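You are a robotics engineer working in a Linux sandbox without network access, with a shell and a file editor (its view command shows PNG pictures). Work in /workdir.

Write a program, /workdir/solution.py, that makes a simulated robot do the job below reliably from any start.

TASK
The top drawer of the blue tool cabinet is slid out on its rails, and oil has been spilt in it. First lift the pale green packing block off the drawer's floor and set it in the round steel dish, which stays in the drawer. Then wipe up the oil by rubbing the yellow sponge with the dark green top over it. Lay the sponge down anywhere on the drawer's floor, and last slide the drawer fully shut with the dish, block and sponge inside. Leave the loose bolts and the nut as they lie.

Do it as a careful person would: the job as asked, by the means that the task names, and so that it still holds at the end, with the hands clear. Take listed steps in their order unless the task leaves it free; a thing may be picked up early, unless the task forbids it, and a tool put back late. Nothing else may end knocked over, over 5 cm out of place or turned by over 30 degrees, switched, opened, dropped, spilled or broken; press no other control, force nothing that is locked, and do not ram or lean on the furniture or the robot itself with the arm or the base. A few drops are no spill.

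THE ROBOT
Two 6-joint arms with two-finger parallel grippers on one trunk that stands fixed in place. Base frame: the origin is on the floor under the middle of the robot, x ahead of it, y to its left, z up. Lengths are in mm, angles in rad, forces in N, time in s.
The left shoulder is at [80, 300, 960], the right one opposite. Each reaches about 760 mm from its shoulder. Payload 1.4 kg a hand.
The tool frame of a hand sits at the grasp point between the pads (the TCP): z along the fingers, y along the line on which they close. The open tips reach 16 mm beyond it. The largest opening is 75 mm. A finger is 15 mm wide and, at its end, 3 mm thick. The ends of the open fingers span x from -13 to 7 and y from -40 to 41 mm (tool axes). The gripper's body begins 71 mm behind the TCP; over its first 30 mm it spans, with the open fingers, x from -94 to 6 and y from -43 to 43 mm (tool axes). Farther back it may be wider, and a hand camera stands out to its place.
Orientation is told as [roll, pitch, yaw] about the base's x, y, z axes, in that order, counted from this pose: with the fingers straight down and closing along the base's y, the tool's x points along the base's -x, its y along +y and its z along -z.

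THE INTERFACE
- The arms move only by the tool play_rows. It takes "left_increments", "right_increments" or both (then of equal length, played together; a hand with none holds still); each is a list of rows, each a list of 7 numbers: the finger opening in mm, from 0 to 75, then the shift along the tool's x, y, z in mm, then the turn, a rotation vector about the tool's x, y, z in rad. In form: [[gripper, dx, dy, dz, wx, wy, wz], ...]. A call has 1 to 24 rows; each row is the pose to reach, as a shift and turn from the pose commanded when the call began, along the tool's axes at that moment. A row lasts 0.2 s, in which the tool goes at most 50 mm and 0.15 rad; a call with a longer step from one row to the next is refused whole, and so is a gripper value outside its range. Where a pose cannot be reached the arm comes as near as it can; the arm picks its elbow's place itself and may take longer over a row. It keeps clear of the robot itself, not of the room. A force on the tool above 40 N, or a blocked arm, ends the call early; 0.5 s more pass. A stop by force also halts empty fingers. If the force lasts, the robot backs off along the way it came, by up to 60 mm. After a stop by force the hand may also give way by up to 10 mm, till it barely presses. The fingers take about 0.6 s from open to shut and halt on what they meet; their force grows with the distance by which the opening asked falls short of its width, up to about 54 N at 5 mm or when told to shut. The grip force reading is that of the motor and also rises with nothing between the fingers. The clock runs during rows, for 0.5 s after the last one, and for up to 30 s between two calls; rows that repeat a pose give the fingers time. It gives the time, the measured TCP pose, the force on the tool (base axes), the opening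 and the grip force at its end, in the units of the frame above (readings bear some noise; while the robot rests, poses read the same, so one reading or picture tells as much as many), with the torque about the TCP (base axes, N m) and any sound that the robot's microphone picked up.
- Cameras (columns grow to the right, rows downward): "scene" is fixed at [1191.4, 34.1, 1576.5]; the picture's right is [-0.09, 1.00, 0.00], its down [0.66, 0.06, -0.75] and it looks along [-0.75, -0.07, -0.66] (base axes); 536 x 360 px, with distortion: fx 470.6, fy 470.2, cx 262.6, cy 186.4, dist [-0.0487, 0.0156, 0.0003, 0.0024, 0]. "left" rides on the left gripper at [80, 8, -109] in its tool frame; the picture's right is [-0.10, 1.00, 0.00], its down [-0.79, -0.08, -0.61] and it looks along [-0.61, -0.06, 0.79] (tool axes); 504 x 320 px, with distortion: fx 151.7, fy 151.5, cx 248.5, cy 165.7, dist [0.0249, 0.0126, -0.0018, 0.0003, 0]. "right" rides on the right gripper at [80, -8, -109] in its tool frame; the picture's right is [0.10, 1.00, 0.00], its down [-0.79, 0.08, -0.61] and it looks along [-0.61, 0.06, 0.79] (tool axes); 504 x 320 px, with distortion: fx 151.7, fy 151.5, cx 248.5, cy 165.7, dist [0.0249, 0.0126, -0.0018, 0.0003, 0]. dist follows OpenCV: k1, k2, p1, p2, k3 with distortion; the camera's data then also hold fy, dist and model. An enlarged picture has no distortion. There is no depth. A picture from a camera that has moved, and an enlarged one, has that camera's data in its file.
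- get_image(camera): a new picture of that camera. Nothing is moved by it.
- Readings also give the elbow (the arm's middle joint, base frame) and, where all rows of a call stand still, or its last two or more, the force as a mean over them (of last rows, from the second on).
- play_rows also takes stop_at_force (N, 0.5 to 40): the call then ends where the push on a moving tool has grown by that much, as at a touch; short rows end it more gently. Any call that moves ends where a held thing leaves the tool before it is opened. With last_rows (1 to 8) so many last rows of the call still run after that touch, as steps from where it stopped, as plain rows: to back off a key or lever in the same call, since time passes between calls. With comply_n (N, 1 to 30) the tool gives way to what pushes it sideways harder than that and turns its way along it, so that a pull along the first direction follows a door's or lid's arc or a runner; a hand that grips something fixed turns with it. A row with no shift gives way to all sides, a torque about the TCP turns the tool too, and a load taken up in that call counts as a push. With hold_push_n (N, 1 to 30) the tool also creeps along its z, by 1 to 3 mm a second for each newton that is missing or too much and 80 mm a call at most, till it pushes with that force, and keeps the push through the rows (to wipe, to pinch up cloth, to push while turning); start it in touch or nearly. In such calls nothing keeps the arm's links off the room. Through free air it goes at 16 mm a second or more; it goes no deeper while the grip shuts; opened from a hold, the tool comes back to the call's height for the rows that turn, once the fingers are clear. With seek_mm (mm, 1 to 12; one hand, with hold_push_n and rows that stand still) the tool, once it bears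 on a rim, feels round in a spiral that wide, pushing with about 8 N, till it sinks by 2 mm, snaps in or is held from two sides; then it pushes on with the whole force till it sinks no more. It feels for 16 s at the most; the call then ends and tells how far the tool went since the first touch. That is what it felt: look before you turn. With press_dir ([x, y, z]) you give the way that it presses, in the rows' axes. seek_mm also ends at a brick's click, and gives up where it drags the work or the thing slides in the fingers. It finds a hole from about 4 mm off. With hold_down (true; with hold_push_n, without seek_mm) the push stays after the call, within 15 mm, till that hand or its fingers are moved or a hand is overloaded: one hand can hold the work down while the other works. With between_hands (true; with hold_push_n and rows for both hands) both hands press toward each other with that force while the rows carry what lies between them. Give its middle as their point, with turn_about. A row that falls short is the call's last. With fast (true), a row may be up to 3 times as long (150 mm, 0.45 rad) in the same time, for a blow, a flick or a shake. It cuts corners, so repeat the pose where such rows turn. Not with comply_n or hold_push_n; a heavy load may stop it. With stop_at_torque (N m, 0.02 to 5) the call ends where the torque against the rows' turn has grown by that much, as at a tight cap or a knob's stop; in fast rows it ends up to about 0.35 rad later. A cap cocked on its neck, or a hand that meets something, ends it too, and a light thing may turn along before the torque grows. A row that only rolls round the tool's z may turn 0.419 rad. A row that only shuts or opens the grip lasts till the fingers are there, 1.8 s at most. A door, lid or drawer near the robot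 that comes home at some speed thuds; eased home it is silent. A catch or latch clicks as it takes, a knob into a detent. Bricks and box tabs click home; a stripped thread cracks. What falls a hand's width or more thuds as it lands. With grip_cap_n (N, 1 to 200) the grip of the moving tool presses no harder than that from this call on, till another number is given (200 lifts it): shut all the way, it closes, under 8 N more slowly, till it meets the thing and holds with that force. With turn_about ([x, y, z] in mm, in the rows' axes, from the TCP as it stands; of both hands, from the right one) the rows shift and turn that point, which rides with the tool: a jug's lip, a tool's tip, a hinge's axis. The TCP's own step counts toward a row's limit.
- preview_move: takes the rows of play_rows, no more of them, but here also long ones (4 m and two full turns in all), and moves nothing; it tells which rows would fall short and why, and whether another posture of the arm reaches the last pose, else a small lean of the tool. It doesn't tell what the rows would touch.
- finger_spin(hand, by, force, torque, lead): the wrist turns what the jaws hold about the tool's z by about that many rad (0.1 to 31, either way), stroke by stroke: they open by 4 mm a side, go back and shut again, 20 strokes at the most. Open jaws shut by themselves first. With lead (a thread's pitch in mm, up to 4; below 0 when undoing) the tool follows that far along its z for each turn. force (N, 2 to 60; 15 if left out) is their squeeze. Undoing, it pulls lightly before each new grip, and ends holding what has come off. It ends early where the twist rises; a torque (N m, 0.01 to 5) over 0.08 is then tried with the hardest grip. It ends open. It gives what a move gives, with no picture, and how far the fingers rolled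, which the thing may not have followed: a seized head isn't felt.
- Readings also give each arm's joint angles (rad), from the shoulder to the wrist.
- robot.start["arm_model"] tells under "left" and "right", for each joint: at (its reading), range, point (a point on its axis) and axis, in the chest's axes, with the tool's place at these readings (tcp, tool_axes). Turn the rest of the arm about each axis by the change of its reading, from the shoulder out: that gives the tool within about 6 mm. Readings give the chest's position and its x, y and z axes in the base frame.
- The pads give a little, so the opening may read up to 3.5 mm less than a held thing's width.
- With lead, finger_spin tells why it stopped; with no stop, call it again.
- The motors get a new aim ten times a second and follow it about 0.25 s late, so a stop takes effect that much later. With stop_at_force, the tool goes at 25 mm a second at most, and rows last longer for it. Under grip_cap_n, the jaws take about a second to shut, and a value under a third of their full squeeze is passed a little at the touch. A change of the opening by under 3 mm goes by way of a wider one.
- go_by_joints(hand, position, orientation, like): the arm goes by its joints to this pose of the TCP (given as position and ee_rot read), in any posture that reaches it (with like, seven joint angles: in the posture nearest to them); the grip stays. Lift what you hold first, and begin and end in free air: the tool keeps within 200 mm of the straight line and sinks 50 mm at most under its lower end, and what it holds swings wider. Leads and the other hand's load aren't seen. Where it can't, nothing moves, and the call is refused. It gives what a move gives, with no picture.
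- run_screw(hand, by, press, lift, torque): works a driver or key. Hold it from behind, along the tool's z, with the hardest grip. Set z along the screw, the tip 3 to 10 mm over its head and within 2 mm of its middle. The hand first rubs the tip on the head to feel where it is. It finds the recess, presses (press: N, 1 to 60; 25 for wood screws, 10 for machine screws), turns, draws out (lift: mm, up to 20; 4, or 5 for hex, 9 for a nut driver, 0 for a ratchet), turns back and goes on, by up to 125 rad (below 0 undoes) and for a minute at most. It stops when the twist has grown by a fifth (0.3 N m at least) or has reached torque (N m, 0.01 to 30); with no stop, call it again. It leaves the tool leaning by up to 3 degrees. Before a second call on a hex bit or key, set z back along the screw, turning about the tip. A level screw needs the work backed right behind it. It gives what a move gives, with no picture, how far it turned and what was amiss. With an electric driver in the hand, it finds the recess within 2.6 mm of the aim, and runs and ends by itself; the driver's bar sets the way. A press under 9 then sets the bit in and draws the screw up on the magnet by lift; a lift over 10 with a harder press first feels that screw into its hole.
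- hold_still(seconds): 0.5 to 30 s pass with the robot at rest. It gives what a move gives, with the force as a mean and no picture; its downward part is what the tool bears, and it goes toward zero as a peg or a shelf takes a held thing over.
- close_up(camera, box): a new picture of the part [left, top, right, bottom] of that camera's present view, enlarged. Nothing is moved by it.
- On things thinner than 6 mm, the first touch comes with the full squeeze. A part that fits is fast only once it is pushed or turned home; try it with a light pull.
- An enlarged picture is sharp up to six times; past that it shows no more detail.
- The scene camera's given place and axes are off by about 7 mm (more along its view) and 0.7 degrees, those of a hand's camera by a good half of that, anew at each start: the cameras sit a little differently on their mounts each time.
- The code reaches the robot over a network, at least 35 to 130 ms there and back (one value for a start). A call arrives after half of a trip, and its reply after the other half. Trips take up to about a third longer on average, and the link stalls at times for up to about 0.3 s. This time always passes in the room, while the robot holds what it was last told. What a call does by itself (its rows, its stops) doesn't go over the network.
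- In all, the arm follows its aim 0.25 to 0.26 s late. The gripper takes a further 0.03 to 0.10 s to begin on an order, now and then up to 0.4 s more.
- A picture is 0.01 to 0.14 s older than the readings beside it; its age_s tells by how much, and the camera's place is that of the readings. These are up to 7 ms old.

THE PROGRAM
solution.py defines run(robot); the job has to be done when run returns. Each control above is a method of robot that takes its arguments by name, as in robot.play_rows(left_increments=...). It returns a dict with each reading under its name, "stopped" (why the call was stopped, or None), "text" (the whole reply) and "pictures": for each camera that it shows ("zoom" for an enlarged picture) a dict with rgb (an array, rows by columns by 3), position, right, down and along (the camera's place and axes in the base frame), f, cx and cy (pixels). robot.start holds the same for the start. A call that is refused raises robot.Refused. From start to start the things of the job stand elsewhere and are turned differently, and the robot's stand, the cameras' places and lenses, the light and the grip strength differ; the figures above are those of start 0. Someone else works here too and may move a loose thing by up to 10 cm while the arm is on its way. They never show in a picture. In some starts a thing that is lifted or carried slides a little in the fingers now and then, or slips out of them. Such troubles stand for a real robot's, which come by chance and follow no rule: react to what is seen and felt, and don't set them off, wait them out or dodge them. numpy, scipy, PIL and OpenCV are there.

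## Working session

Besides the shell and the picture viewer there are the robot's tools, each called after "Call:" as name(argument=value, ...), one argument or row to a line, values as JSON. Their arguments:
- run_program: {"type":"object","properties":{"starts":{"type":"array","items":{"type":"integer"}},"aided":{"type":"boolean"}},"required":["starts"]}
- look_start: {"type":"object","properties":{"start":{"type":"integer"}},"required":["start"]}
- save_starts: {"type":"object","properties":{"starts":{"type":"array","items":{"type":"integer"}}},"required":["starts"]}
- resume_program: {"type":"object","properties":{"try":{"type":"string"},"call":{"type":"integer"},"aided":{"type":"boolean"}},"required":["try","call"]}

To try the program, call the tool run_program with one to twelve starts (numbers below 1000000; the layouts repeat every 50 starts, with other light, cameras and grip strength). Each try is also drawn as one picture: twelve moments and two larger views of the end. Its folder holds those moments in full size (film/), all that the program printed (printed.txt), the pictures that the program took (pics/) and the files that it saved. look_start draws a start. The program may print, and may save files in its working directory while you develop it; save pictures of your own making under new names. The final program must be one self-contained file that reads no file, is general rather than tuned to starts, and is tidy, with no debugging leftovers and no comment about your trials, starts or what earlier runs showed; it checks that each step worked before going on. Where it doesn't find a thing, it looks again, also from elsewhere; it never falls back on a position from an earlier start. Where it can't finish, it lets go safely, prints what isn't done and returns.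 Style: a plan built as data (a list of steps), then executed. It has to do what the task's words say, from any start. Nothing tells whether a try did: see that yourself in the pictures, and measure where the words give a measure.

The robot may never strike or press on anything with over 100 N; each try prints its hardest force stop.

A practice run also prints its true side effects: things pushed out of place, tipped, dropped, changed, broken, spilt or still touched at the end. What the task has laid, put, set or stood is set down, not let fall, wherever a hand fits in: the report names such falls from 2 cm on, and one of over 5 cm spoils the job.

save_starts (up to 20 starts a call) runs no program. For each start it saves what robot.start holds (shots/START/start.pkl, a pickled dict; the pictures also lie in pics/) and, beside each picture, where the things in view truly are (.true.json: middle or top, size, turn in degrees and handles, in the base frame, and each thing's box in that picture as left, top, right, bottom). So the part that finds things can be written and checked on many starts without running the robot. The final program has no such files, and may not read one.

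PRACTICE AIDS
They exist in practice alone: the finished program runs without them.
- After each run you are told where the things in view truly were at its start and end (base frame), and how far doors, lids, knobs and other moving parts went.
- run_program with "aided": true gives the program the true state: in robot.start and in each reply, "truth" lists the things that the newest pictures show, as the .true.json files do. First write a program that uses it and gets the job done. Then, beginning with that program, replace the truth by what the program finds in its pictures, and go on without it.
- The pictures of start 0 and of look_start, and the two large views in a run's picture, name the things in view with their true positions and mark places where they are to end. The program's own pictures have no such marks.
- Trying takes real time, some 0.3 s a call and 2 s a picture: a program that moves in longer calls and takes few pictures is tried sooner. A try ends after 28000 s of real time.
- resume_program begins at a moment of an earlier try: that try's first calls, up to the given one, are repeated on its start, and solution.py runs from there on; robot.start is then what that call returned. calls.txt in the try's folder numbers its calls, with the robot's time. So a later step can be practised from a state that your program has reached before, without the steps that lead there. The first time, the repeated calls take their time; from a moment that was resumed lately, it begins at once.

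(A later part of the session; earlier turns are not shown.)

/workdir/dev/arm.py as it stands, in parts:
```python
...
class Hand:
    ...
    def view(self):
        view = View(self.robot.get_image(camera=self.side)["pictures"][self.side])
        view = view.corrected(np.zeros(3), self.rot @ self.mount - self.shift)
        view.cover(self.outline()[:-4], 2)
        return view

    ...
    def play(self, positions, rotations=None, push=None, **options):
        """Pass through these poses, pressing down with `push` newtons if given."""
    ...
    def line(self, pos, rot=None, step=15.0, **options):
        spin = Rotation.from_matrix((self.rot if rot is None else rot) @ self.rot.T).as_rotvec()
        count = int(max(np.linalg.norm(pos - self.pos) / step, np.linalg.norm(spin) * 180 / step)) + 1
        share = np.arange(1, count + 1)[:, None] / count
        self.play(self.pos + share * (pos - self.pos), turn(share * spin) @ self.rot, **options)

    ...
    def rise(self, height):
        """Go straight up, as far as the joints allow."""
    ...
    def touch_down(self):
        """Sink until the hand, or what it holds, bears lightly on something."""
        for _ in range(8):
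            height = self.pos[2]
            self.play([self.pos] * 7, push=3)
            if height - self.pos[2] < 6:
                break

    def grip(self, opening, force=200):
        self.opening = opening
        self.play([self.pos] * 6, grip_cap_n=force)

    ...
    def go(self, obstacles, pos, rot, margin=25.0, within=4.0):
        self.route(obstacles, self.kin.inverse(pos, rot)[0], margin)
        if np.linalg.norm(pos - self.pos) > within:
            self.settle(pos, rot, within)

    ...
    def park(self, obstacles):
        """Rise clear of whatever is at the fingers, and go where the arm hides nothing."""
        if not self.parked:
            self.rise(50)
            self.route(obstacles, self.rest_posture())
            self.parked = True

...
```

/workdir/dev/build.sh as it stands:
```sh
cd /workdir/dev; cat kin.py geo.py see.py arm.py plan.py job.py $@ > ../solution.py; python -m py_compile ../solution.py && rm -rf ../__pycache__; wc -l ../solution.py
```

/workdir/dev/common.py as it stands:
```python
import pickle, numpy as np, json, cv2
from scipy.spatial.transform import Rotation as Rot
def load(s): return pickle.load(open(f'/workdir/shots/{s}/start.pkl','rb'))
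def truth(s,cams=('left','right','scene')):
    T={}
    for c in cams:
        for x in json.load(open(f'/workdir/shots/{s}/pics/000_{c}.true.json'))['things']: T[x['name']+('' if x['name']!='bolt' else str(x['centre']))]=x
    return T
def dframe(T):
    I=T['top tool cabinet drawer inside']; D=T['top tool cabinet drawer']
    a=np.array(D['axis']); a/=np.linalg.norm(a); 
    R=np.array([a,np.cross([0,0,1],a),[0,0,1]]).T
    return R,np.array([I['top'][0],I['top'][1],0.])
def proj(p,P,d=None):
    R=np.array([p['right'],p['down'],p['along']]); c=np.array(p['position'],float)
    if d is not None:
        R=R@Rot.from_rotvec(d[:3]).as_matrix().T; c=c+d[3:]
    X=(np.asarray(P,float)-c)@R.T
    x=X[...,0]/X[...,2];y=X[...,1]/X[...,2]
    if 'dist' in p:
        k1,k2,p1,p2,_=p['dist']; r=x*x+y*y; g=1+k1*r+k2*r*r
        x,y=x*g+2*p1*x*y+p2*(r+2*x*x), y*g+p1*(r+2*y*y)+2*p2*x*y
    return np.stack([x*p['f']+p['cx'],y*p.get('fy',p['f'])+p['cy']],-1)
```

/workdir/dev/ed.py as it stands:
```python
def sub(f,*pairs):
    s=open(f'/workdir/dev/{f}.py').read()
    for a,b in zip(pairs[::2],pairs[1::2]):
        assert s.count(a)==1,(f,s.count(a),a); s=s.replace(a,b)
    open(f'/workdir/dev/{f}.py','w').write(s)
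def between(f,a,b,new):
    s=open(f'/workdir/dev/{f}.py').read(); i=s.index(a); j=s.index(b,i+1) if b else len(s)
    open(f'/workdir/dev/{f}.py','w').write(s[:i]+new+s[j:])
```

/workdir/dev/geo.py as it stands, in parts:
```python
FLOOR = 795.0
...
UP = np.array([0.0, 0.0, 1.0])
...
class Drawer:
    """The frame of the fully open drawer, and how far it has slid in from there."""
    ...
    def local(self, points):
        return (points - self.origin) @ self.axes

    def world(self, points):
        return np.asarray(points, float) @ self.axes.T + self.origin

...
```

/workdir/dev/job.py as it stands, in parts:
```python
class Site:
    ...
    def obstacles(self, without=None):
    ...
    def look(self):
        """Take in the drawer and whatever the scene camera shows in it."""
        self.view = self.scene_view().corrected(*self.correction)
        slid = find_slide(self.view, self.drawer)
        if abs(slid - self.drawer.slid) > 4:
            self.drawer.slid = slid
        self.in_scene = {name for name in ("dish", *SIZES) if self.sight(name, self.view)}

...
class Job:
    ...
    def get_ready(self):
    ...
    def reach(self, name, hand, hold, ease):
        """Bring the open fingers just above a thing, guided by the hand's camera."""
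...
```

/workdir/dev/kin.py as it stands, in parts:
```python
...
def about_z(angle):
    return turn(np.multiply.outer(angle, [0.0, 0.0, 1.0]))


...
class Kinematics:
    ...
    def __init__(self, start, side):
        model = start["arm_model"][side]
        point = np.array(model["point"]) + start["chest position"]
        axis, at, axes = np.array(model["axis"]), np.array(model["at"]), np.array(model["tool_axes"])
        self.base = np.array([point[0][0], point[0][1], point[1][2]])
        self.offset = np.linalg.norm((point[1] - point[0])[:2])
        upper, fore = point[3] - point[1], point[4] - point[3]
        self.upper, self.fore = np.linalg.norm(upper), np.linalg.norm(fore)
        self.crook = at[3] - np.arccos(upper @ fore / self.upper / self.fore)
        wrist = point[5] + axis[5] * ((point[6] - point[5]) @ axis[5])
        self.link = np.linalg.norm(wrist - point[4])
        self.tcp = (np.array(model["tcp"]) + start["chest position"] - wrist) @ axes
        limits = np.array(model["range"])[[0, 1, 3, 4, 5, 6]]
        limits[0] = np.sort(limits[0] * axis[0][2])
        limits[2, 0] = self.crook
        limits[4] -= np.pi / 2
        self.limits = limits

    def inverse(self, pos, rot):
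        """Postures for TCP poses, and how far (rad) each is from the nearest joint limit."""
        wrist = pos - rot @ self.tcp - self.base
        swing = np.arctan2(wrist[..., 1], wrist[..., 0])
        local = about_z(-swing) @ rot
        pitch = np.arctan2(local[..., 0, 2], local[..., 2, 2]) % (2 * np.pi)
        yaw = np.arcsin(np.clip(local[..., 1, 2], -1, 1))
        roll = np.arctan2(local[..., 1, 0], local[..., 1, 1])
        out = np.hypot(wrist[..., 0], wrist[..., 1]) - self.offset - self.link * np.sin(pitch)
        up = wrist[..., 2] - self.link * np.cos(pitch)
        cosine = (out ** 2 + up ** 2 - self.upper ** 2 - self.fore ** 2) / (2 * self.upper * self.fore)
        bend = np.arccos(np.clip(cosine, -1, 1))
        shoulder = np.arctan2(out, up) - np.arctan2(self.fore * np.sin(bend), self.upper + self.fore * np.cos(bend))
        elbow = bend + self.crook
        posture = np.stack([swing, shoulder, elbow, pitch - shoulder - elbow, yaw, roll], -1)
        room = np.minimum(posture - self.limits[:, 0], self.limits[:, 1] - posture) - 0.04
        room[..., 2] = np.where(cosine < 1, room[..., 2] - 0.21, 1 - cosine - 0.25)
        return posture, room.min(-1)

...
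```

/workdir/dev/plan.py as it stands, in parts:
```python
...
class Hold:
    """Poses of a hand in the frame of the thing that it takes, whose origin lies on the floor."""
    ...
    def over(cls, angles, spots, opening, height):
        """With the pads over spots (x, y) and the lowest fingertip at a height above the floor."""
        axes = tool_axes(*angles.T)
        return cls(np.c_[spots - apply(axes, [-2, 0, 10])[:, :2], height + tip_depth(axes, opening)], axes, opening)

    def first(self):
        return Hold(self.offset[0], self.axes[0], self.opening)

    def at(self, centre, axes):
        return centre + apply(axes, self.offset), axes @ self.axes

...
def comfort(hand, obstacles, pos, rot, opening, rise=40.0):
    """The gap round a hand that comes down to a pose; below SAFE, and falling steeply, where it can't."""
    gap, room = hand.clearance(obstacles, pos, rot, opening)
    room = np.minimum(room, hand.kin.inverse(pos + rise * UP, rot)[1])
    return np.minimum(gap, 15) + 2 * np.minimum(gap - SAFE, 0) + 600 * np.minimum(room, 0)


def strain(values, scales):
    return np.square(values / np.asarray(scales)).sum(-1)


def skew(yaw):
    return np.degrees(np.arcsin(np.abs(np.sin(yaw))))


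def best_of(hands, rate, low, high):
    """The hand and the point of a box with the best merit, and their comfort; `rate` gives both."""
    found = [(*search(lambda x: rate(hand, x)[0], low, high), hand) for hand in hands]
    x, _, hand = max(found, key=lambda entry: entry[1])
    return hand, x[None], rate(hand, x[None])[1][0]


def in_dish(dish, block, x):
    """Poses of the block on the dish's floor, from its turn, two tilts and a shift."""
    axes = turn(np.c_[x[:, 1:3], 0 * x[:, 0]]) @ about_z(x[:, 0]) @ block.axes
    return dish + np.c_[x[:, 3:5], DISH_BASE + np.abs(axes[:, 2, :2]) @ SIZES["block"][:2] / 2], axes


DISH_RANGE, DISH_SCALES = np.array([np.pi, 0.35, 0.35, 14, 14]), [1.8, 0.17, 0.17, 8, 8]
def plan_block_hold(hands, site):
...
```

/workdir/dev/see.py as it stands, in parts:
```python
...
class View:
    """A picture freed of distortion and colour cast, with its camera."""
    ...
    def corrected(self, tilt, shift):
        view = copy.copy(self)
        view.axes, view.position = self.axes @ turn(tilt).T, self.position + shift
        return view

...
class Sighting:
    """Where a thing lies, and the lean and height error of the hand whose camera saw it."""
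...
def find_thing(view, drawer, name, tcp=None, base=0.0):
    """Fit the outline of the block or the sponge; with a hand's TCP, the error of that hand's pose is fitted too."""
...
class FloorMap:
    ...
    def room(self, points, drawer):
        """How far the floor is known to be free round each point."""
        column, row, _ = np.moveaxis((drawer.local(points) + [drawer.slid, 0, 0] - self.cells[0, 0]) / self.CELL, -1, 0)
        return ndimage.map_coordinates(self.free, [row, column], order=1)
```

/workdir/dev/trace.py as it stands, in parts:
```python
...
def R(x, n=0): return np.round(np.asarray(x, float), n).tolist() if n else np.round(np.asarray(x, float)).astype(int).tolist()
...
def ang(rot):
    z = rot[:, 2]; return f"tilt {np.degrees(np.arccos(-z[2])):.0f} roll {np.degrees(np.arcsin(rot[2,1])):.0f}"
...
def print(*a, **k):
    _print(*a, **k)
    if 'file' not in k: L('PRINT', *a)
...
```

View /workdir/dev/v.png

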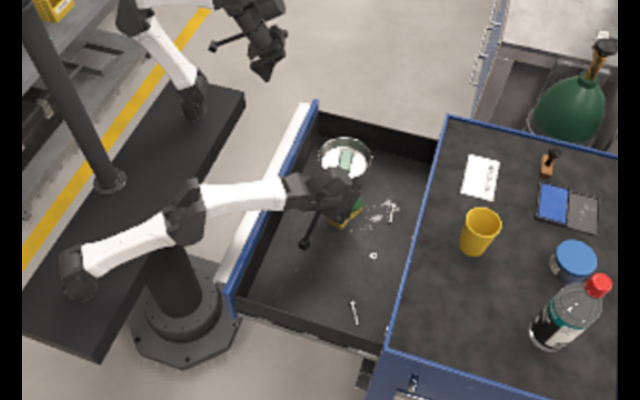

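```bash
cd /workdir/dev; python - <<'E'
from ed import *
sub('kin','''        room[..., 2] = np.where(cosine < 1, room[..., 2] - 0.21, 1 - cosine - 0.25)
''','''        room[..., 2] = np.minimum(self.limits[2, 1] - elbow, (self.upper + self.fore - np.hypot(out, up)) / 250) - 0.04
''',"        limits[2, 0] = self.crook\n","",
'"""Postures for TCP poses, and how far (rad) each is from the nearest joint limit."""','"""Postures for TCP poses, and the room (rad, or 250 mm of stretch) that each leaves to the nearest limit."""')
sub('plan',"+ 600 * np.minimum(room, 0)\n\n\ndef strain","+ 600 * np.minimum(room, 0) + 50 * np.minimum(room - 0.1, 0)\n\n\ndef strain")
E
cat > e10.py <<'E'


def run(robot):
    job = Job(robot); job.get_ready(); site = job.site; site.look(); rad = np.radians
    def T():
        t = {t['name']: t for t in robot.get_image(camera=hand.side)['truth']}.get('packing block'); return t and (t['centre'][2] - 803, t['tilt'])
    hand = None; zs = []
    for k, (pitch, roll, force, mode) in enumerate(TRIALS):
      for rep in range(3):
        try:
            b = site.things['block']; best = None
            for h in job.hands:
                for yaw in (0, np.pi):
                    for sp in (1, -1):
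                        hold = Hold.over(np.array([[yaw, sp * rad(pitch), rad(roll)]]), np.zeros((1, 2)), 56., 1)
                        e = comfort(h, site.obstacles('block'), *hold.at(b.centre, b.axes), 56.)[0] + (3 if h is hand else 0)
                        if best is None or e > best[0]: best = (e, h, hold.first())
            e, h, hold = best
            if e < 2: print(k, 'infeasible', round(e)); break
            if hand is not None and h is not hand: hand.park(site.obstacles())
            hand = h; pos, rot = job.reach('block', h, hold, 10)
            h.line(pos + 6 * UP, rot, step=5); h.touch_down(); z0 = h.pos[2]; p0 = h.pos
            h.opening = 0.
            if mode == 'push': h.play([h.pos] * 8, push=10, grip_cap_n=force)
            else: h.grip(0., force)
            w = [h.width]; msg = ''
            try:
                h.rise(22); w.append(h.width); t = T()
                if k in (0, 1): zs.append(robot.close_up(camera=h.side, box=[190, 110, 310, 200])['pictures']['zoom']['rgb'])
                p = h.pos; h.play(p + np.outer(np.sin(np.arange(1, 17) * np.pi / 4), [14, 14, 0])); w.append(h.width); msg = f'{t} {T()}'
                h.line(p0 + 4 * UP, step=5); h.touch_down()
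            except Setback: msg = 'LOST'
            print(k, pitch, roll, force, mode, h.side, w, msg)
            h.grip(56.); h.rise(45)
            if msg == 'LOST': h.park(site.obstacles()); site.look()
            else:
                s = find_thing(h.view(), site.drawer, 'block', h.pos)
                if s: site.things['block'] = s
            break
        except Setback as e:
            print(k, str(e)[:60]); hand.grip(56.); hand.park(site.obstacles()); site.look()
    pickle.dump(zs, open('zs.pkl', 'wb')); pickle.dump(_views, open('views.pkl', 'wb'))
TRIALS = [(0, 0, 8, ''), (0, 0, 200, ''), (0, 0, 30, ''), (30, 0, 8, ''), (30, 0, 200, ''), (30, 0, 15, ''), (0, 10, 8, ''), (0, 10, 200, ''), (45, 0, 8, ''), (45, 0, 200, ''), (30, 0, 200, 'push'), (30, 0, 4, '')]
E
sh build.sh trace.py e10.py
```

```text
1323 ../solution.py
```

Call:
run_program(
  starts=[33,21],
  aided=true,
)

```text
start 33: the program ran to its end; ended at 99 s after 67 calls; force stops 0; side effects: sponge was laid on the spill, not wiped over it; picture: runs/019_start33/film.png
truly, at the start (base frame, mm): packing block middle [429.0, -52.0, 803.0], turned -45.0 degrees; steel parts dish middle [339.0, 71.0, 816.0], turned 169.0 degrees; sponge middle [608.0, -201.0, 811.0]; top tool cabinet drawer inside top [577.0, -3.0, 795.0], turned -45.0 degrees; top tool cabinet drawer middle [506.0, -74.0, 838.0], slid to 375.0 (shut 0.0, open 375.0); bolt middle [568.0, 115.0, 803.0], turned -41.0 degrees; index card middle [658.0, 304.0, 961.0], turned -45.0 degrees; rubber stamp middle [707.0, 467.0, 997.0], turned -45.0 degrees
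truly, at the end (base frame, mm): packing block middle [430.0, -51.0, 803.0], turned -46.0 degrees; steel parts dish middle [339.0, 71.0, 816.0], turned 169.0 degrees; sponge middle [608.0, -201.0, 811.0]; top tool cabinet drawer inside top [577.0, -3.0, 795.0], turned -45.0 degrees; top tool cabinet drawer middle [506.0, -74.0, 838.0], slid to 375.0 (shut 0.0, open 375.0); bolt middle [568.0, 115.0, 803.0], turned -41.0 degrees; nut middle [656.0, 7.0, 799.0], turned -25.0 degrees; bolt middle [773.0, -112.0, 803.0], turned -16.0 degrees; index card middle [658.0, 304.0, 961.0], turned -45.0 degrees
truly, parts that move: top tool cabinet drawer slides from 0 (shut) to 375 (open) mm: 375 at the start, 375 to 375 on the way, 375 at the end
0 infeasible -4
1 infeasible -4
2 infeasible -4
3 infeasible -4
4 infeasible -4
5 infeasible -4
6 0 10 8  right [37.4, 37.4, 37.4] (21.0, 0) (36.0, 2)
7 0 10 200  right [34.8, 32.9, 32.9] (16.0, 9) (32.0, 7)
8 infeasible -6
9 infeasible -6
10 infeasible -8
11 infeasible -8

start 21: the program ran to its end; ended at 23 s after 13 calls; force stops 0; side effects: sponge was laid on the spill, not wiped over it; picture: runs/019_start21/film.png
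truly, at the start (base frame, mm): packing block middle [421.0, -69.0, 803.0], turned 105.0 degrees; steel parts dish middle [337.0, 76.0, 816.0], turned -167.0 degrees; sponge middle [639.0, -118.0, 811.0]; top tool cabinet drawer inside top [577.0, -3.0, 795.0], turned -45.0 degrees; top tool cabinet drawer middle [506.0, -74.0, 838.0], slid to 375.0 (shut 0.0, open 375.0); bolt middle [568.0, 115.0, 803.0], turned -41.0 degrees; index card middle [658.0, 304.0, 961.0], turned -45.0 degrees; rubber stamp middle [707.0, 467.0, 997.0], turned -45.0 degrees
truly, at the end (base frame, mm): packing block middle [421.0, -69.0, 803.0], turned 105.0 degrees; steel parts dish middle [337.0, 76.0, 816.0], turned -167.0 degrees; sponge middle [639.0, -118.0, 811.0]; top tool cabinet drawer inside top [577.0, -3.0, 795.0], turned -45.0 degrees; top tool cabinet drawer middle [506.0, -74.0, 838.0], slid to 375.0 (shut 0.0, open 375.0); index card middle [658.0, 304.0, 961.0], turned -45.0 degrees; rubber stamp middle [707.0, 467.0, 997.0], turned -45.0 degrees; bolt middle [568.0, 115.0, 803.0], turned -41.0 degrees
truly, parts that move: top tool cabinet drawer slides from 0 (shut) to 375 (open) mm: 375 at the start, 375 to 375 on the way, 375 at the end
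0 infeasible -80
1 infeasible -80
2 infeasible -80
3 infeasible -44
4 infeasible -44
5 infeasible -44
6 infeasible -30
7 infeasible -30
8 infeasible -41
9 infeasible -41
10 infeasible -44
11 infeasible -44
```

```bash
cd /workdir/dev; python - <<'E'
from ed import *
sub('e10',"    hand = None; zs = []\n",'''    hand = None; zs = []
    for rep in range(4):
        try:
            hand, hold, e = plan_block_hold(job.hands, site); pos, rot = job.reach('block', hand, hold, e); b = site.things['block']
            hand.line(pos + 6 * UP, rot, step=5); hand.touch_down(); hand.grip(0., 8); print('first', ang(rot), hand.width); hand.rise(22); print(hand.width)
            c = site.drawer.world([20, -85, FLOOR]); A = about_z(np.linspace(-3.14, 3.14, 90)) @ b.axes; ob = site.obstacles('block')
            hs = [[Hold.over(np.array([[yaw, np.radians(p), 0]]), np.zeros((1, 2)), 56., 1).first() for yaw in (0, np.pi) for p in (q, -q)] for q in (0, 30, 45)]
            sc = np.min([np.max([comfort(hand, ob, *h.at(c, A), 56.) for h in H], 0) for H in hs] + [comfort(hand, ob, *hold.at(c, A), 56.)], 0); A = A[sc.argmax()]; print('spot', sc.max())
            p, r = hold.at(c, A); hand.go(ob, p + 20 * UP, r, margin=15); hand.line(p + 5 * UP, r, step=5); hand.touch_down(); hand.grip(56.); hand.park(site.obstacles()); site.look(); break
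        except Setback as e: print(str(e)[:70]); hand.grip(56.); hand.park(site.obstacles()); site.look()
''')
E
sh build.sh trace.py e10.py
```

```text
1332 ../solution.py
```

Call:
run_program(
  starts=[33,21],
  aided=true,
)

```text
start 33: the program ran to its end; ended at 136 s after 78 calls; force stops 0; side effects: sponge was laid on the spill, not wiped over it; picture: runs/020_start33/film.png
truly, at the start (base frame, mm): packing block middle [429.0, -52.0, 803.0], turned -45.0 degrees; steel parts dish middle [339.0, 71.0, 816.0], turned 169.0 degrees; sponge middle [608.0, -201.0, 811.0]; top tool cabinet drawer inside top [577.0, -3.0, 795.0], turned -45.0 degrees; top tool cabinet drawer middle [506.0, -74.0, 838.0], slid to 375.0 (shut 0.0, open 375.0); bolt middle [568.0, 115.0, 803.0], turned -41.0 degrees; index card middle [658.0, 304.0, 961.0], turned -45.0 degrees; rubber stamp middle [707.0, 467.0, 997.0], turned -45.0 degrees
truly, at the end (base frame, mm): packing block middle [406.0, -65.0, 803.0], turned -45.0 degrees; steel parts dish middle [339.0, 71.0, 816.0], turned 169.0 degrees; sponge middle [608.0, -201.0, 811.0]; top tool cabinet drawer inside top [577.0, -3.0, 795.0], turned -45.0 degrees; top tool cabinet drawer middle [506.0, -74.0, 838.0], slid to 375.0 (shut 0.0, open 375.0); index card middle [658.0, 304.0, 961.0], turned -45.0 degrees
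truly, parts that move: top tool cabinet drawer slides from 0 (shut) to 375 (open) mm: 375 at the start, 375 to 375 on the way, 375 at the end
first tilt 20 roll -11 36.3
the left arm stopped: stopped in row 1 (left hand): the held thing lef
first tilt 23 roll -15 35.9
the left arm stopped: stopped in row 4 (left hand): the held thing lef
first tilt 23 roll -15 36.3
the left arm stopped: stopped in row 4 (left hand): the held thing lef
no hand has room to take the block
0 infeasible -78
1 infeasible -78
2 infeasible -78
3 infeasible -76
4 infeasible -76
5 infeasible -76
6 infeasible -45
7 infeasible -45
8 infeasible -77
9 infeasible -77
10 infeasible -76
11 infeasible -76

start 21: the program ran to its end; ended at 369 s after 243 calls; force stops 0; side effects: sponge was laid on the spill, not wiped over it; picture: runs/020_start21/film.png
truly, at the start (base frame, mm): packing block middle [421.0, -69.0, 803.0], turned 105.0 degrees; steel parts dish middle [337.0, 76.0, 816.0], turned -167.0 degrees; sponge middle [639.0, -118.0, 811.0]; top tool cabinet drawer inside top [577.0, -3.0, 795.0], turned -45.0 degrees; top tool cabinet drawer middle [506.0, -74.0, 838.0], slid to 375.0 (shut 0.0, open 375.0); bolt middle [568.0, 115.0, 803.0], turned -41.0 degrees; index card middle [658.0, 304.0, 961.0], turned -45.0 degrees; rubber stamp middle [707.0, 467.0, 997.0], turned -45.0 degrees
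truly, at the end (base frame, mm): packing block middle [501.0, 82.0, 803.0], turned -83.0 degrees; steel parts dish middle [337.0, 76.0, 816.0], turned -167.0 degrees; sponge middle [639.0, -118.0, 811.0]; top tool cabinet drawer inside top [577.0, -3.0, 795.0], turned -45.0 degrees; top tool cabinet drawer middle [506.0, -74.0, 838.0], slid to 375.0 (shut 0.0, open 375.0); index card middle [658.0, 304.0, 961.0], turned -45.0 degrees; rubber stamp middle [707.0, 467.0, 997.0], turned -45.0 degrees; bolt middle [568.0, 114.0, 803.0], turned -41.0 degrees
truly, parts that move: top tool cabinet drawer slides from 0 (shut) to 375 (open) mm: 375 at the start, 374.8 to 375 on the way, 375 at the end; second tool cabinet drawer slides from 0 (shut) to 375 (open) mm: 0 at the start, 0 to 0 on the way, 0 at the end; third tool cabinet drawer slides from 0 (shut) to 375 (open) mm: 0 at the start, 0 to 0 on the way, 0 at the end
first tilt 14 roll 6 38.4
38.4
spot -44.956158092833455
0 infeasible -43
1 infeasible -43
2 infeasible -43
3 30 0 8  left [39.2, 39.0, 39.0] (21.0, 0) (35.0, 2)
4 30 0 200  left [38.0, 38.0, 38.0] (22.0, 1) (34.0, 2)
5 30 0 15  left [38.8, 38.8, 38.8] (22.0, 0) (33.0, 2)
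6 0 10 8  left [36.4] LOST
7 infeasible -6
8 the block is no longer where it was
8 45 0 8  left [39.0, 39.0, 39.0] (16.0, 2) (27.0, 1)
9 45 0 200  left [37.8, 37.8, 37.7] (20.0, 0) (35.0, 2)
10 30 0 200 push left [37.5, 37.5, 37.5] (13.0, 2) (26.0, 3)
11 30 0 4  left [39.0, 38.8] LOST
```

```bash
cd /workdir/dev; cat > lib.py <<'E'
from common import *
import time,sys,types,os
np.set_printoptions(suppress=True,linewidth=200)
rad=np.radians;deg=np.degrees
exec(''.join(open(f'/workdir/dev/{n}.py').read() for n in os.environ.get('MODS','kin geo see arm plan job').split()))
def setup(s):
    S=load(s);T=truth(s);R,o=dframe(T); job=Job(types.SimpleNamespace(start=S)); site=job.site
    site.drawer=Drawer(o[0],o[1],np.arctan2(R[1,0],R[0,0])); site.dish=np.array(T['steel parts dish']['centre'])*[1,1,0]+[0,0,795]
    sp=T['sponge'];C=np.array(sp['corners']);e=max([C[1]-C[0],C[2]-C[1]],key=lambda x:np.linalg.norm(x[:2])); b=T['packing block']
    site.things={'block':Sighting([*b['centre'][:2],rad(b['yaw']),0,0,0],1),'sponge':Sighting([*sp['centre'][:2],np.arctan2(e[1],e[0]),0,0,0],1)}
    site.oil=site.drawer.world([[u,v,FLOOR] for u in(48,124) for v in(-45,52)])
    return job,site,job.hands
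def lyaw(site,a): return round((deg(np.arctan2(a[1,0],a[0,0])-site.drawer.heading)+90)%180-90)
def views(run):
    o=pickle.load(open(f'/workdir/runs/{run}/views.pkl','rb'))
    for e in o:
        v=View(dict(rgb=e['rgb'],f=e['f'],cx=e['centre'][0],cy=e['centre'][1],right=e['axes'][0],down=e['axes'][1],along=e['axes'][2],position=e['position'])); v.covered=e['covered'].copy()
        e['view']=v.corrected(*e['corr']) if e['tag']=='scene' else v
        if e['drawer']: e['d']=Drawer(*e['drawer'][:3]); e['d'].slid=e['drawer'][3]
    return o
E
cat > f6.py <<'E'
from lib import *
for s in range(int(sys.argv[1]),50,2):
    job,site,H=setup(s); b=site.things['block']; ob=site.obstacles('block'); out=f"{s:2d} {site.drawer.local(b.centre)[:2].round().astype(int)} {lyaw(site,b.axes):3d}"
    def holds(x): return Hold.over(x[:,:3],x[:,3:4]*[1,0],54.,1)
    def pick(h,x):
        e=comfort(h,ob,*holds(x).at(b.centre,b.axes),54.); return e-(skew(x[:,0])/10)**2-strain(x[:,1:4],[.7,.03,14]),e
    def both(h,x):
        m,e=pick(h,x); p=comfort(h,ob,*holds(x).at(*in_dish(site.dish,b,x[:,4:])),48.,45); return m-e+np.minimum(e,p)+.2*(e+p)-strain(x[:,4:],DISH_SCALES),np.minimum(e,p)
    for f,span in((pick,np.array([1.05,.04,24])),(both,np.array([1.05,.04,24,*DISH_RANGE]))):
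        h,x,e=best_of(H,f,[-np.pi/2,*-span],[1.5*np.pi,*span]); out+=f" | {h.side[0]} e{e:4.0f} sk{skew(x[0,0]):3.0f} p{deg(x[0,1]):4.0f} a{x[0,3]:4.0f}"
    print(out,flush=True)
E
(python f6.py 0 > a0 &  python f6.py 1 > a1; wait); sort -n a0 a1
```

```text
 0 [148 -67]  41 | l e  11 sk 16 p -41 a   5 | l e   9 sk 15 p -40 a   6
 1 [125 -63]  64 | l e  15 sk  0 p -36 a   2 | l e  15 sk  1 p -33 a   7
 2 [140 -69] -90 | l e  15 sk 17 p  30 a   1 | l e  10 sk 11 p -46 a   1
 3 [124 -74] -40 | r e  15 sk 24 p  -5 a  13 | r e  15 sk 26 p  -3 a   8
 4 [147 -61]  47 | l e  12 sk 12 p -44 a  10 | l e  15 sk 23 p -44 a  18
 5 [139 -70] -90 | r e  11 sk 17 p  12 a  -3 | r e   9 sk 15 p   6 a  -1
 6 [126 -74]  41 | l e  15 sk  5 p -31 a  10 | l e  15 sk  5 p -31 a  10
 7 [140 -69] -90 | l e   8 sk  8 p -47 a  -2 | l e   8 sk  8 p -47 a   4
 8 [156 -62] -44 | l e  11 sk 39 p  30 a   6 | l e  10 sk 41 p  29 a  -1
 9 [144 -49] -58 | l e  10 sk 15 p -15 a -24 | l e   9 sk 16 p -15 a -24
10 [147 -80]   3 | l e   3 sk 39 p  17 a  -3 | l e   4 sk 40 p  17 a  -3
11 [140 -69] -90 | l e   6 sk  7 p -32 a  -0 | l e   6 sk  6 p -32 a  -7
12 [145 -51] -32 | l e  15 sk 36 p  -0 a -23 | l e  15 sk 36 p  -0 a -20
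13 [147 -75] -16 | l e  15 sk 16 p -35 a  -5 | l e  15 sk 16 p -35 a  -4
14 [148 -53] -77 | r e   3 sk  8 p   6 a  12 | r e   4 sk  7 p   3 a  15
15 [132 -55] -80 | r e  15 sk  6 p   0 a  -8 | r e  15 sk  8 p   1 a  -6
16 [139 -70] -90 | r e  13 sk 23 p   9 a  -1 | r e   8 sk 13 p   8 a  -3
17 [148 -53] -77 | l e   6 sk 22 p -48 a -21 | l e   7 sk 22 p -48 a -23
18 [152 -78]  -1 | l e  15 sk  2 p -37 a  -6 | l e  15 sk  2 p -35 a -12
19 [122 -78]  21 | l e  15 sk  2 p  17 a   2 | l e  15 sk  1 p -26 a   7
20 [147 -61]   9 | l e  15 sk  1 p -39 a   2 | l e  15 sk  2 p -36 a  11
21 [157 -64]  60 | r e   8 sk  2 p  14 a  14 | r e   8 sk  1 p  15 a  11
22 [151 -69]  83 | r e   7 sk 21 p  15 a   1 | r e   7 sk 21 p  15 a  -0
23 [139 -70] -90 | l e  11 sk 11 p -46 a  -0 | l e  11 sk 11 p -46 a   3
24 [156 -59]  80 | r e   5 sk 19 p  22 a  -6 | r e   5 sk 21 p  20 a  -7
25 [158 -63]  84 | r e   4 sk 24 p  18 a  20 | r e   5 sk 28 p  20 a -21
26 [157 -71]  36 | l e  -2 sk 37 p -17 a  24 | l e   4 sk 52 p -43 a  24
27 [148 -74] -29 | l e  10 sk 24 p  25 a  -4 | l e  12 sk 40 p -44 a  19
28 [156 -58]  88 | l e   9 sk 31 p  23 a  11 | l e  11 sk 33 p  22 a  10
29 [153 -62]  73 | l e   7 sk 15 p  17 a  -6 | l e   7 sk 15 p  17 a  -6
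30 [151 -71]  55 | l e  13 sk  4 p -45 a -24 | l e  12 sk  4 p -45 a -23
31 [141 -87]  11 | l e  15 sk  1 p -36 a   2 | l e  15 sk  0 p -32 a  13
32 [156 -64]  29 | l e  15 sk 12 p -44 a   7 | l e  15 sk 12 p -41 a  16
33 [139 -70] -90 | r e  13 sk 20 p  12 a   6 | l e  11 sk 11 p -46 a   1
34 [136 -54] -46 | r e  15 sk  1 p -43 a  -3 | r e   3 sk  1 p -41 a  -9
35 [146 -52]  24 | r e  11 sk 51 p -35 a -24 | r e   3 sk 50 p -39 a -21
36 [123 -64] -18 | l e  10 sk 25 p  21 a   9 | l e  11 sk 28 p  21 a   9
37 [140 -69] -90 | l e  10 sk 11 p -46 a  -0 | l e  10 sk 11 p -46 a  -4
38 [135 -67] -42 | r e  15 sk 26 p  -2 a -15 | r e  15 sk 28 p   0 a  -9
39 [135 -64] -30 | r e  15 sk 35 p  -6 a  23 | r e  15 sk 37 p  -3 a  18
40 [122 -70]   2 | l e  13 sk 13 p -29 a   0 | l e  13 sk 11 p -30 a   1
41 [149 -66] -19 | l e  10 sk 23 p  29 a   6 | l e  14 sk 32 p -44 a   1
42 [127 -68]  -3 | l e  15 sk  3 p -24 a   5 | l e  15 sk  3 p -24 a   5
43 [157 -75]  19 | l e  15 sk  7 p -44 a   5 | l e  15 sk  3 p -43 a   9
44 [138 -56]  20 | l e  15 sk  0 p  23 a  -1 | l e  15 sk  2 p  23 a   0
45 [129 -77]  15 | l e  15 sk  0 p -32 a  -2 | l e  15 sk  0 p -31 a  -4
46 [148 -60]  80 | r e  10 sk 16 p  12 a  10 | r e  10 sk 16 p  12 a  10
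47 [157 -62] -82 | l e  -9 sk 26 p -50 a  24 | l e -11 sk 23 p -51 a  23
48 [152 -59]  33 | l e  15 sk 12 p -45 a  -3 | l e  13 sk 11 p -39 a -14
49 [152 -81]  30 | l e  15 sk 17 p -44 a  -1 | l e  13 sk 14 p -37 a  15
```

```bash
cd /workdir; cat dev/build.sh; wc -l dev/*.py; cat dev/kin.py dev/geo.py
```

```text
cd /workdir/dev; cat kin.py geo.py see.py arm.py plan.py job.py $@ > ../solution.py; python -m py_compile ../solution.py && rm -rf ../__pycache__; wc -l ../solution.py
   158 dev/arm.py
     9 dev/c1.py
    18 dev/c2.py
    23 dev/common.py
    52 dev/e10.py
     8 dev/ed.py
    29 dev/exp1.py
   109 dev/exp2.py
    25 dev/exp3.py
    31 dev/exp4.py
    33 dev/exp5.py
    43 dev/exp6.py
    32 dev/exp7.py
    40 dev/exp8.py
    39 dev/exp9.py
    20 dev/f2.py
    10 dev/f3.py
     6 dev/f4.py
    18 dev/f5.py
    11 dev/f6.py
    29 dev/feas.py
    84 dev/fitdims.py
    84 dev/fitdims2.py
   106 dev/geo.py
    41 dev/hand0.py
   334 dev/job.py
    77 dev/kin.py
    20 dev/lib.py
    14 dev/m1.py
    11 dev/m2.py
    17 dev/o1.py
    14 dev/o2.py
    35 dev/pinch0.py
   218 dev/plan.py
    16 dev/rect.py
   333 dev/see.py
    22 dev/sheet.py
    23 dev/t1.py
    23 dev/t2.py
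    10 dev/t3.py
    20 dev/t4.py
    10 dev/t5.py
    16 dev/tab.py
    54 dev/trace.py
    17 dev/v1.py
     6 dev/v3.py
     9 dev/vo.py
    10 dev/vv.py
  2367 total
import collections
import copy
import itertools

import numpy as np
import cv2
from scipy import ndimage
from scipy.spatial.transform import Rotation

DOWN = np.diag([-1.0, 1.0, -1.0])


def turn(vector):
    vector = np.asarray(vector, float)
    return Rotation.from_rotvec(vector.reshape(-1, 3)).as_matrix().reshape(vector.shape + (3,))


def about_z(angle):
    return turn(np.multiply.outer(angle, [0.0, 0.0, 1.0]))


def tool_pose(reply, side):
    rot = Rotation.from_euler("xyz", reply[side + "_ee_rot"]).as_matrix() @ DOWN
    return np.array(reply[side + "_position"], float), rot


class Kinematics:
    """Closed-form kinematics of one arm; a posture is (swing, shoulder, elbow, wrist pitch, wrist yaw, roll)."""

    def __init__(self, start, side):
        model = start["arm_model"][side]
        point = np.array(model["point"]) + start["chest position"]
        axis, at, axes = np.array(model["axis"]), np.array(model["at"]), np.array(model["tool_axes"])
        self.base = np.array([point[0][0], point[0][1], point[1][2]])
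        self.offset = np.linalg.norm((point[1] - point[0])[:2])
        upper, fore = point[3] - point[1], point[4] - point[3]
        self.upper, self.fore = np.linalg.norm(upper), np.linalg.norm(fore)
        self.crook = at[3] - np.arccos(upper @ fore / self.upper / self.fore)
        wrist = point[5] + axis[5] * ((point[6] - point[5]) @ axis[5])
        self.link = np.linalg.norm(wrist - point[4])
        self.tcp = (np.array(model["tcp"]) + start["chest position"] - wrist) @ axes
        limits = np.array(model["range"])[[0, 1, 3, 4, 5, 6]]
        limits[0] = np.sort(limits[0] * axis[0][2])
        limits[4] -= np.pi / 2
        self.limits = limits

    def inverse(self, pos, rot):
        """Postures for TCP poses, and the room (rad, or 250 mm of stretch) that each leaves to the nearest limit."""
        wrist = pos - rot @ self.tcp - self.base
        swing = np.arctan2(wrist[..., 1], wrist[..., 0])
        local = about_z(-swing) @ rot
        pitch = np.arctan2(local[..., 0, 2], local[..., 2, 2]) % (2 * np.pi)
        yaw = np.arcsin(np.clip(local[..., 1, 2], -1, 1))
        roll = np.arctan2(local[..., 1, 0], local[..., 1, 1])
        out = np.hypot(wrist[..., 0], wrist[..., 1]) - self.offset - self.link * np.sin(pitch)
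        up = wrist[..., 2] - self.link * np.cos(pitch)
        cosine = (out ** 2 + up ** 2 - self.upper ** 2 - self.fore ** 2) / (2 * self.upper * self.fore)
        bend = np.arccos(np.clip(cosine, -1, 1))
        shoulder = np.arctan2(out, up) - np.arctan2(self.fore * np.sin(bend), self.upper + self.fore * np.cos(bend))
        elbow = bend + self.crook
        posture = np.stack([swing, shoulder, elbow, pitch - shoulder - elbow, yaw, roll], -1)
        room = np.minimum(posture - self.limits[:, 0], self.limits[:, 1] - posture) - 0.04
        room[..., 2] = np.minimum(self.limits[2, 1] - elbow, (self.upper + self.fore - np.hypot(out, up)) / 250) - 0.04
        return posture, room.min(-1)

    def joints(self, posture):
        """The shoulder, elbow, pitch joint and wrist points."""
        swing, shoulder, elbow, wrist = np.moveaxis(posture[..., :4], -1, 0)
        angles = np.stack([np.full_like(swing, np.pi / 2), shoulder, shoulder + elbow - self.crook, shoulder + elbow + wrist], -1)
        lengths = [self.offset, self.upper, self.fore, self.link]
        out, up = np.cumsum(lengths * np.sin(angles), -1), np.cumsum(lengths * np.cos(angles), -1)
        return self.base + np.stack([out * np.cos(swing)[..., None], out * np.sin(swing)[..., None], up], -1)

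    def forward(self, posture):
        rot = (about_z(posture[..., 0]) @ turn(np.multiply.outer(posture[..., 1:4].sum(-1), [0.0, 1.0, 0.0]))
               @ turn(np.multiply.outer(posture[..., 4], [-1.0, 0.0, 0.0])) @ about_z(posture[..., 5]))
        return self.joints(posture)[..., 3, :] + rot @ self.tcp, rot

FLOOR = 795.0
FRONT, SIDE, FACE, TRAVEL = 201.0, 300.0, -152.0, 375.0
HANDLE, HANDLE_Z = 255.0, 912.0
DISH_RADIUS, DISH_HEIGHT, DISH_FLOOR, DISH_BASE = 74.0, 42.0, 62.0, 14.0
SIZES = {"block": np.array([72.0, 40.0, 16.0]), "sponge": np.array([90.0, 60.0, 31.0])}
TIP, OPEN, ARM_RADIUS = 16.0, 75.0, 48.0
UP = np.array([0.0, 0.0, 1.0])

# Boxes (low corner, high corner) in the drawer's frame: u out along the rails, v across, z up.
SLIDING = np.array([[[FRONT, -315, 780], [219, 315, 932]], [[219, -300, 895], [HANDLE, 300, 922]],
                    [[FACE, SIDE, 780], [FRONT, SIDE + 3, 899]], [[FACE, -SIDE - 3, 780], [FRONT, -SIDE, 899]]])
STANDING = np.array([[[-620, -342, 0], [FACE, 342, 969]], [[-620, -330, 960], [-240, 330, 1065]],
                     [[-620, -330, 960], [-370, 330, 1260]]], float)

# Balls (x, y, z, radius) in the tool's frame; a finger's y counts from its pad.
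FINGER = np.array([[4, 1.5, 13, 3], [-7, 1.5, 13, 3], [3, 3, 0, 4], [-17, 3, 0, 4], [1, 6, -18, 6], [-30, 5, -18, 5],
                   [-2, 10, -36, 9], [-25, 10, -36, 9], [-48, 8, -38, 8], [-4, 17, -58, 12], [-30, 17, -58, 12],
                   [-58, 15, -60, 11], [-88, 13, -63, 9]], float)
BODY = np.array([[x, y, -79, 11] for x in (-84, -44, -4) for y in (-34, 0, 34)]
                + [[-44, 0, z, 31] for z in (-105, -135, -165)]
                + [[-82, 0, -102, 17], [10, 0, -118, 10], [35, 0, -118, 10], [60, 0, -118, 11], [86, 0, -120, 21]], float)


def hand_balls(opening):
    finger = FINGER + [0, opening / 2, 0, 0]
    return np.vstack([finger, finger * [1, -1, 1, 1], BODY])


def box_distance(points, boxes):
    points = np.ascontiguousarray(np.moveaxis(points, -1, 0), np.float32)
    nearest = np.inf
    for low, high in boxes.tolist():
        beyond = np.array([np.maximum(a - p, p - b) for a, b, p in zip(low, high, points)])
        nearest = np.minimum(nearest, np.sqrt((np.maximum(beyond, 0) ** 2).sum(0)) + np.minimum(beyond.max(0), 0))
    return nearest


class Drawer:
    """The frame of the fully open drawer, and how far it has slid in from there."""

    def __init__(self, x, y, heading):
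        self.origin, self.axes, self.heading = np.array([x, y, 0.0]), about_z(heading), heading
        self.slid = 0.0

    def local(self, points):
        return (points - self.origin) @ self.axes

    def world(self, points):
        return np.asarray(points, float) @ self.axes.T + self.origin

    def boxes(self):
        return np.vstack([SLIDING - [self.slid, 0, 0], STANDING])


class Obstacles:
    """The furniture, the dish, and upright posts (x, y, radius, height) that stand for other things in the drawer."""

    def __init__(self, drawer, dish=None, posts=()):
        self.drawer, self.dish, self.posts = drawer, dish, posts

    def distance(self, points):
        gap = box_distance(self.drawer.local(points), self.drawer.boxes())
        low = points[..., 2] < FLOOR + DISH_HEIGHT + 60
        x, y, z = (points[low] - FLOOR * UP).T.astype(np.float32)
        sides = [(np.hypot(x - a, y - b) - radius, z - height) for a, b, radius, height in self.posts]
        if self.dish is not None:
            out = np.hypot(x - self.dish[0], y - self.dish[1])
            wall = np.interp(z, [DISH_BASE, DISH_HEIGHT], [DISH_FLOOR, DISH_RADIUS - 2])
            sides.append((np.maximum(wall - out, out - DISH_RADIUS), z - DISH_HEIGHT))
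        nearest = gap[low]
        for beside, above in sides:
            outside = np.hypot(np.maximum(beside, 0), np.maximum(above, 0))
            nearest = np.minimum(nearest, outside + np.minimum(np.maximum(beside, above), 0))
        gap[low] = nearest
        return gap


def search(score, low, high, tribes=16, count=240, rounds=14):
    """The best point of a box for a vectorised score: tribes spread along the first axis evolve, the worst die out."""
    rng = np.random.default_rng(0)
    low, span = np.array(low, float), np.subtract(high, low)
    points = rng.random((tribes, 2 * count, len(low)))
    points[..., 0] = (points[..., 0] + np.arange(tribes)[:, None]) / tribes
    for spread in np.geomspace(0.15, 0.008, rounds):
        values = score((low + points * span).reshape(-1, len(low))).reshape(points.shape[:2])
        alive = np.argsort(-values.max(1))[:max(2, int(0.88 * len(points)))]
        elite = points[alive[:, None], np.argsort(-values[alive])[:, :count // 20]]
        fresh = np.tile(elite, (1, 19, 1))
        fresh += rng.normal(size=fresh.shape) * spread * rng.random(fresh.shape[:2] + (1,)) * np.r_[0.4, [1.5] * (len(low) - 1)]
        points = np.clip(np.concatenate([elite, fresh], 1), 0, 1)
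    return low + elite[0, 0] * span, values.max()


def apply(rot, vector):
    return (rot @ np.asarray(vector, float)[..., None])[..., 0]


def tool_axes(yaw, pitch, roll):
    return about_z(yaw) @ turn(np.multiply.outer(roll, [1, 0, 0])) @ turn(np.multiply.outer(pitch, [0, 1, 0])) @ DOWN


def tip_depth(rot, opening):
    """How far the lowest corner of the fingertips lies below the TCP."""
    down = -rot[..., 2, :]
    return TIP * down[..., 2] + np.maximum(7 * down[..., 0], -10 * down[..., 0]) + np.abs(down[..., 1]) * (opening / 2 + 2)
```

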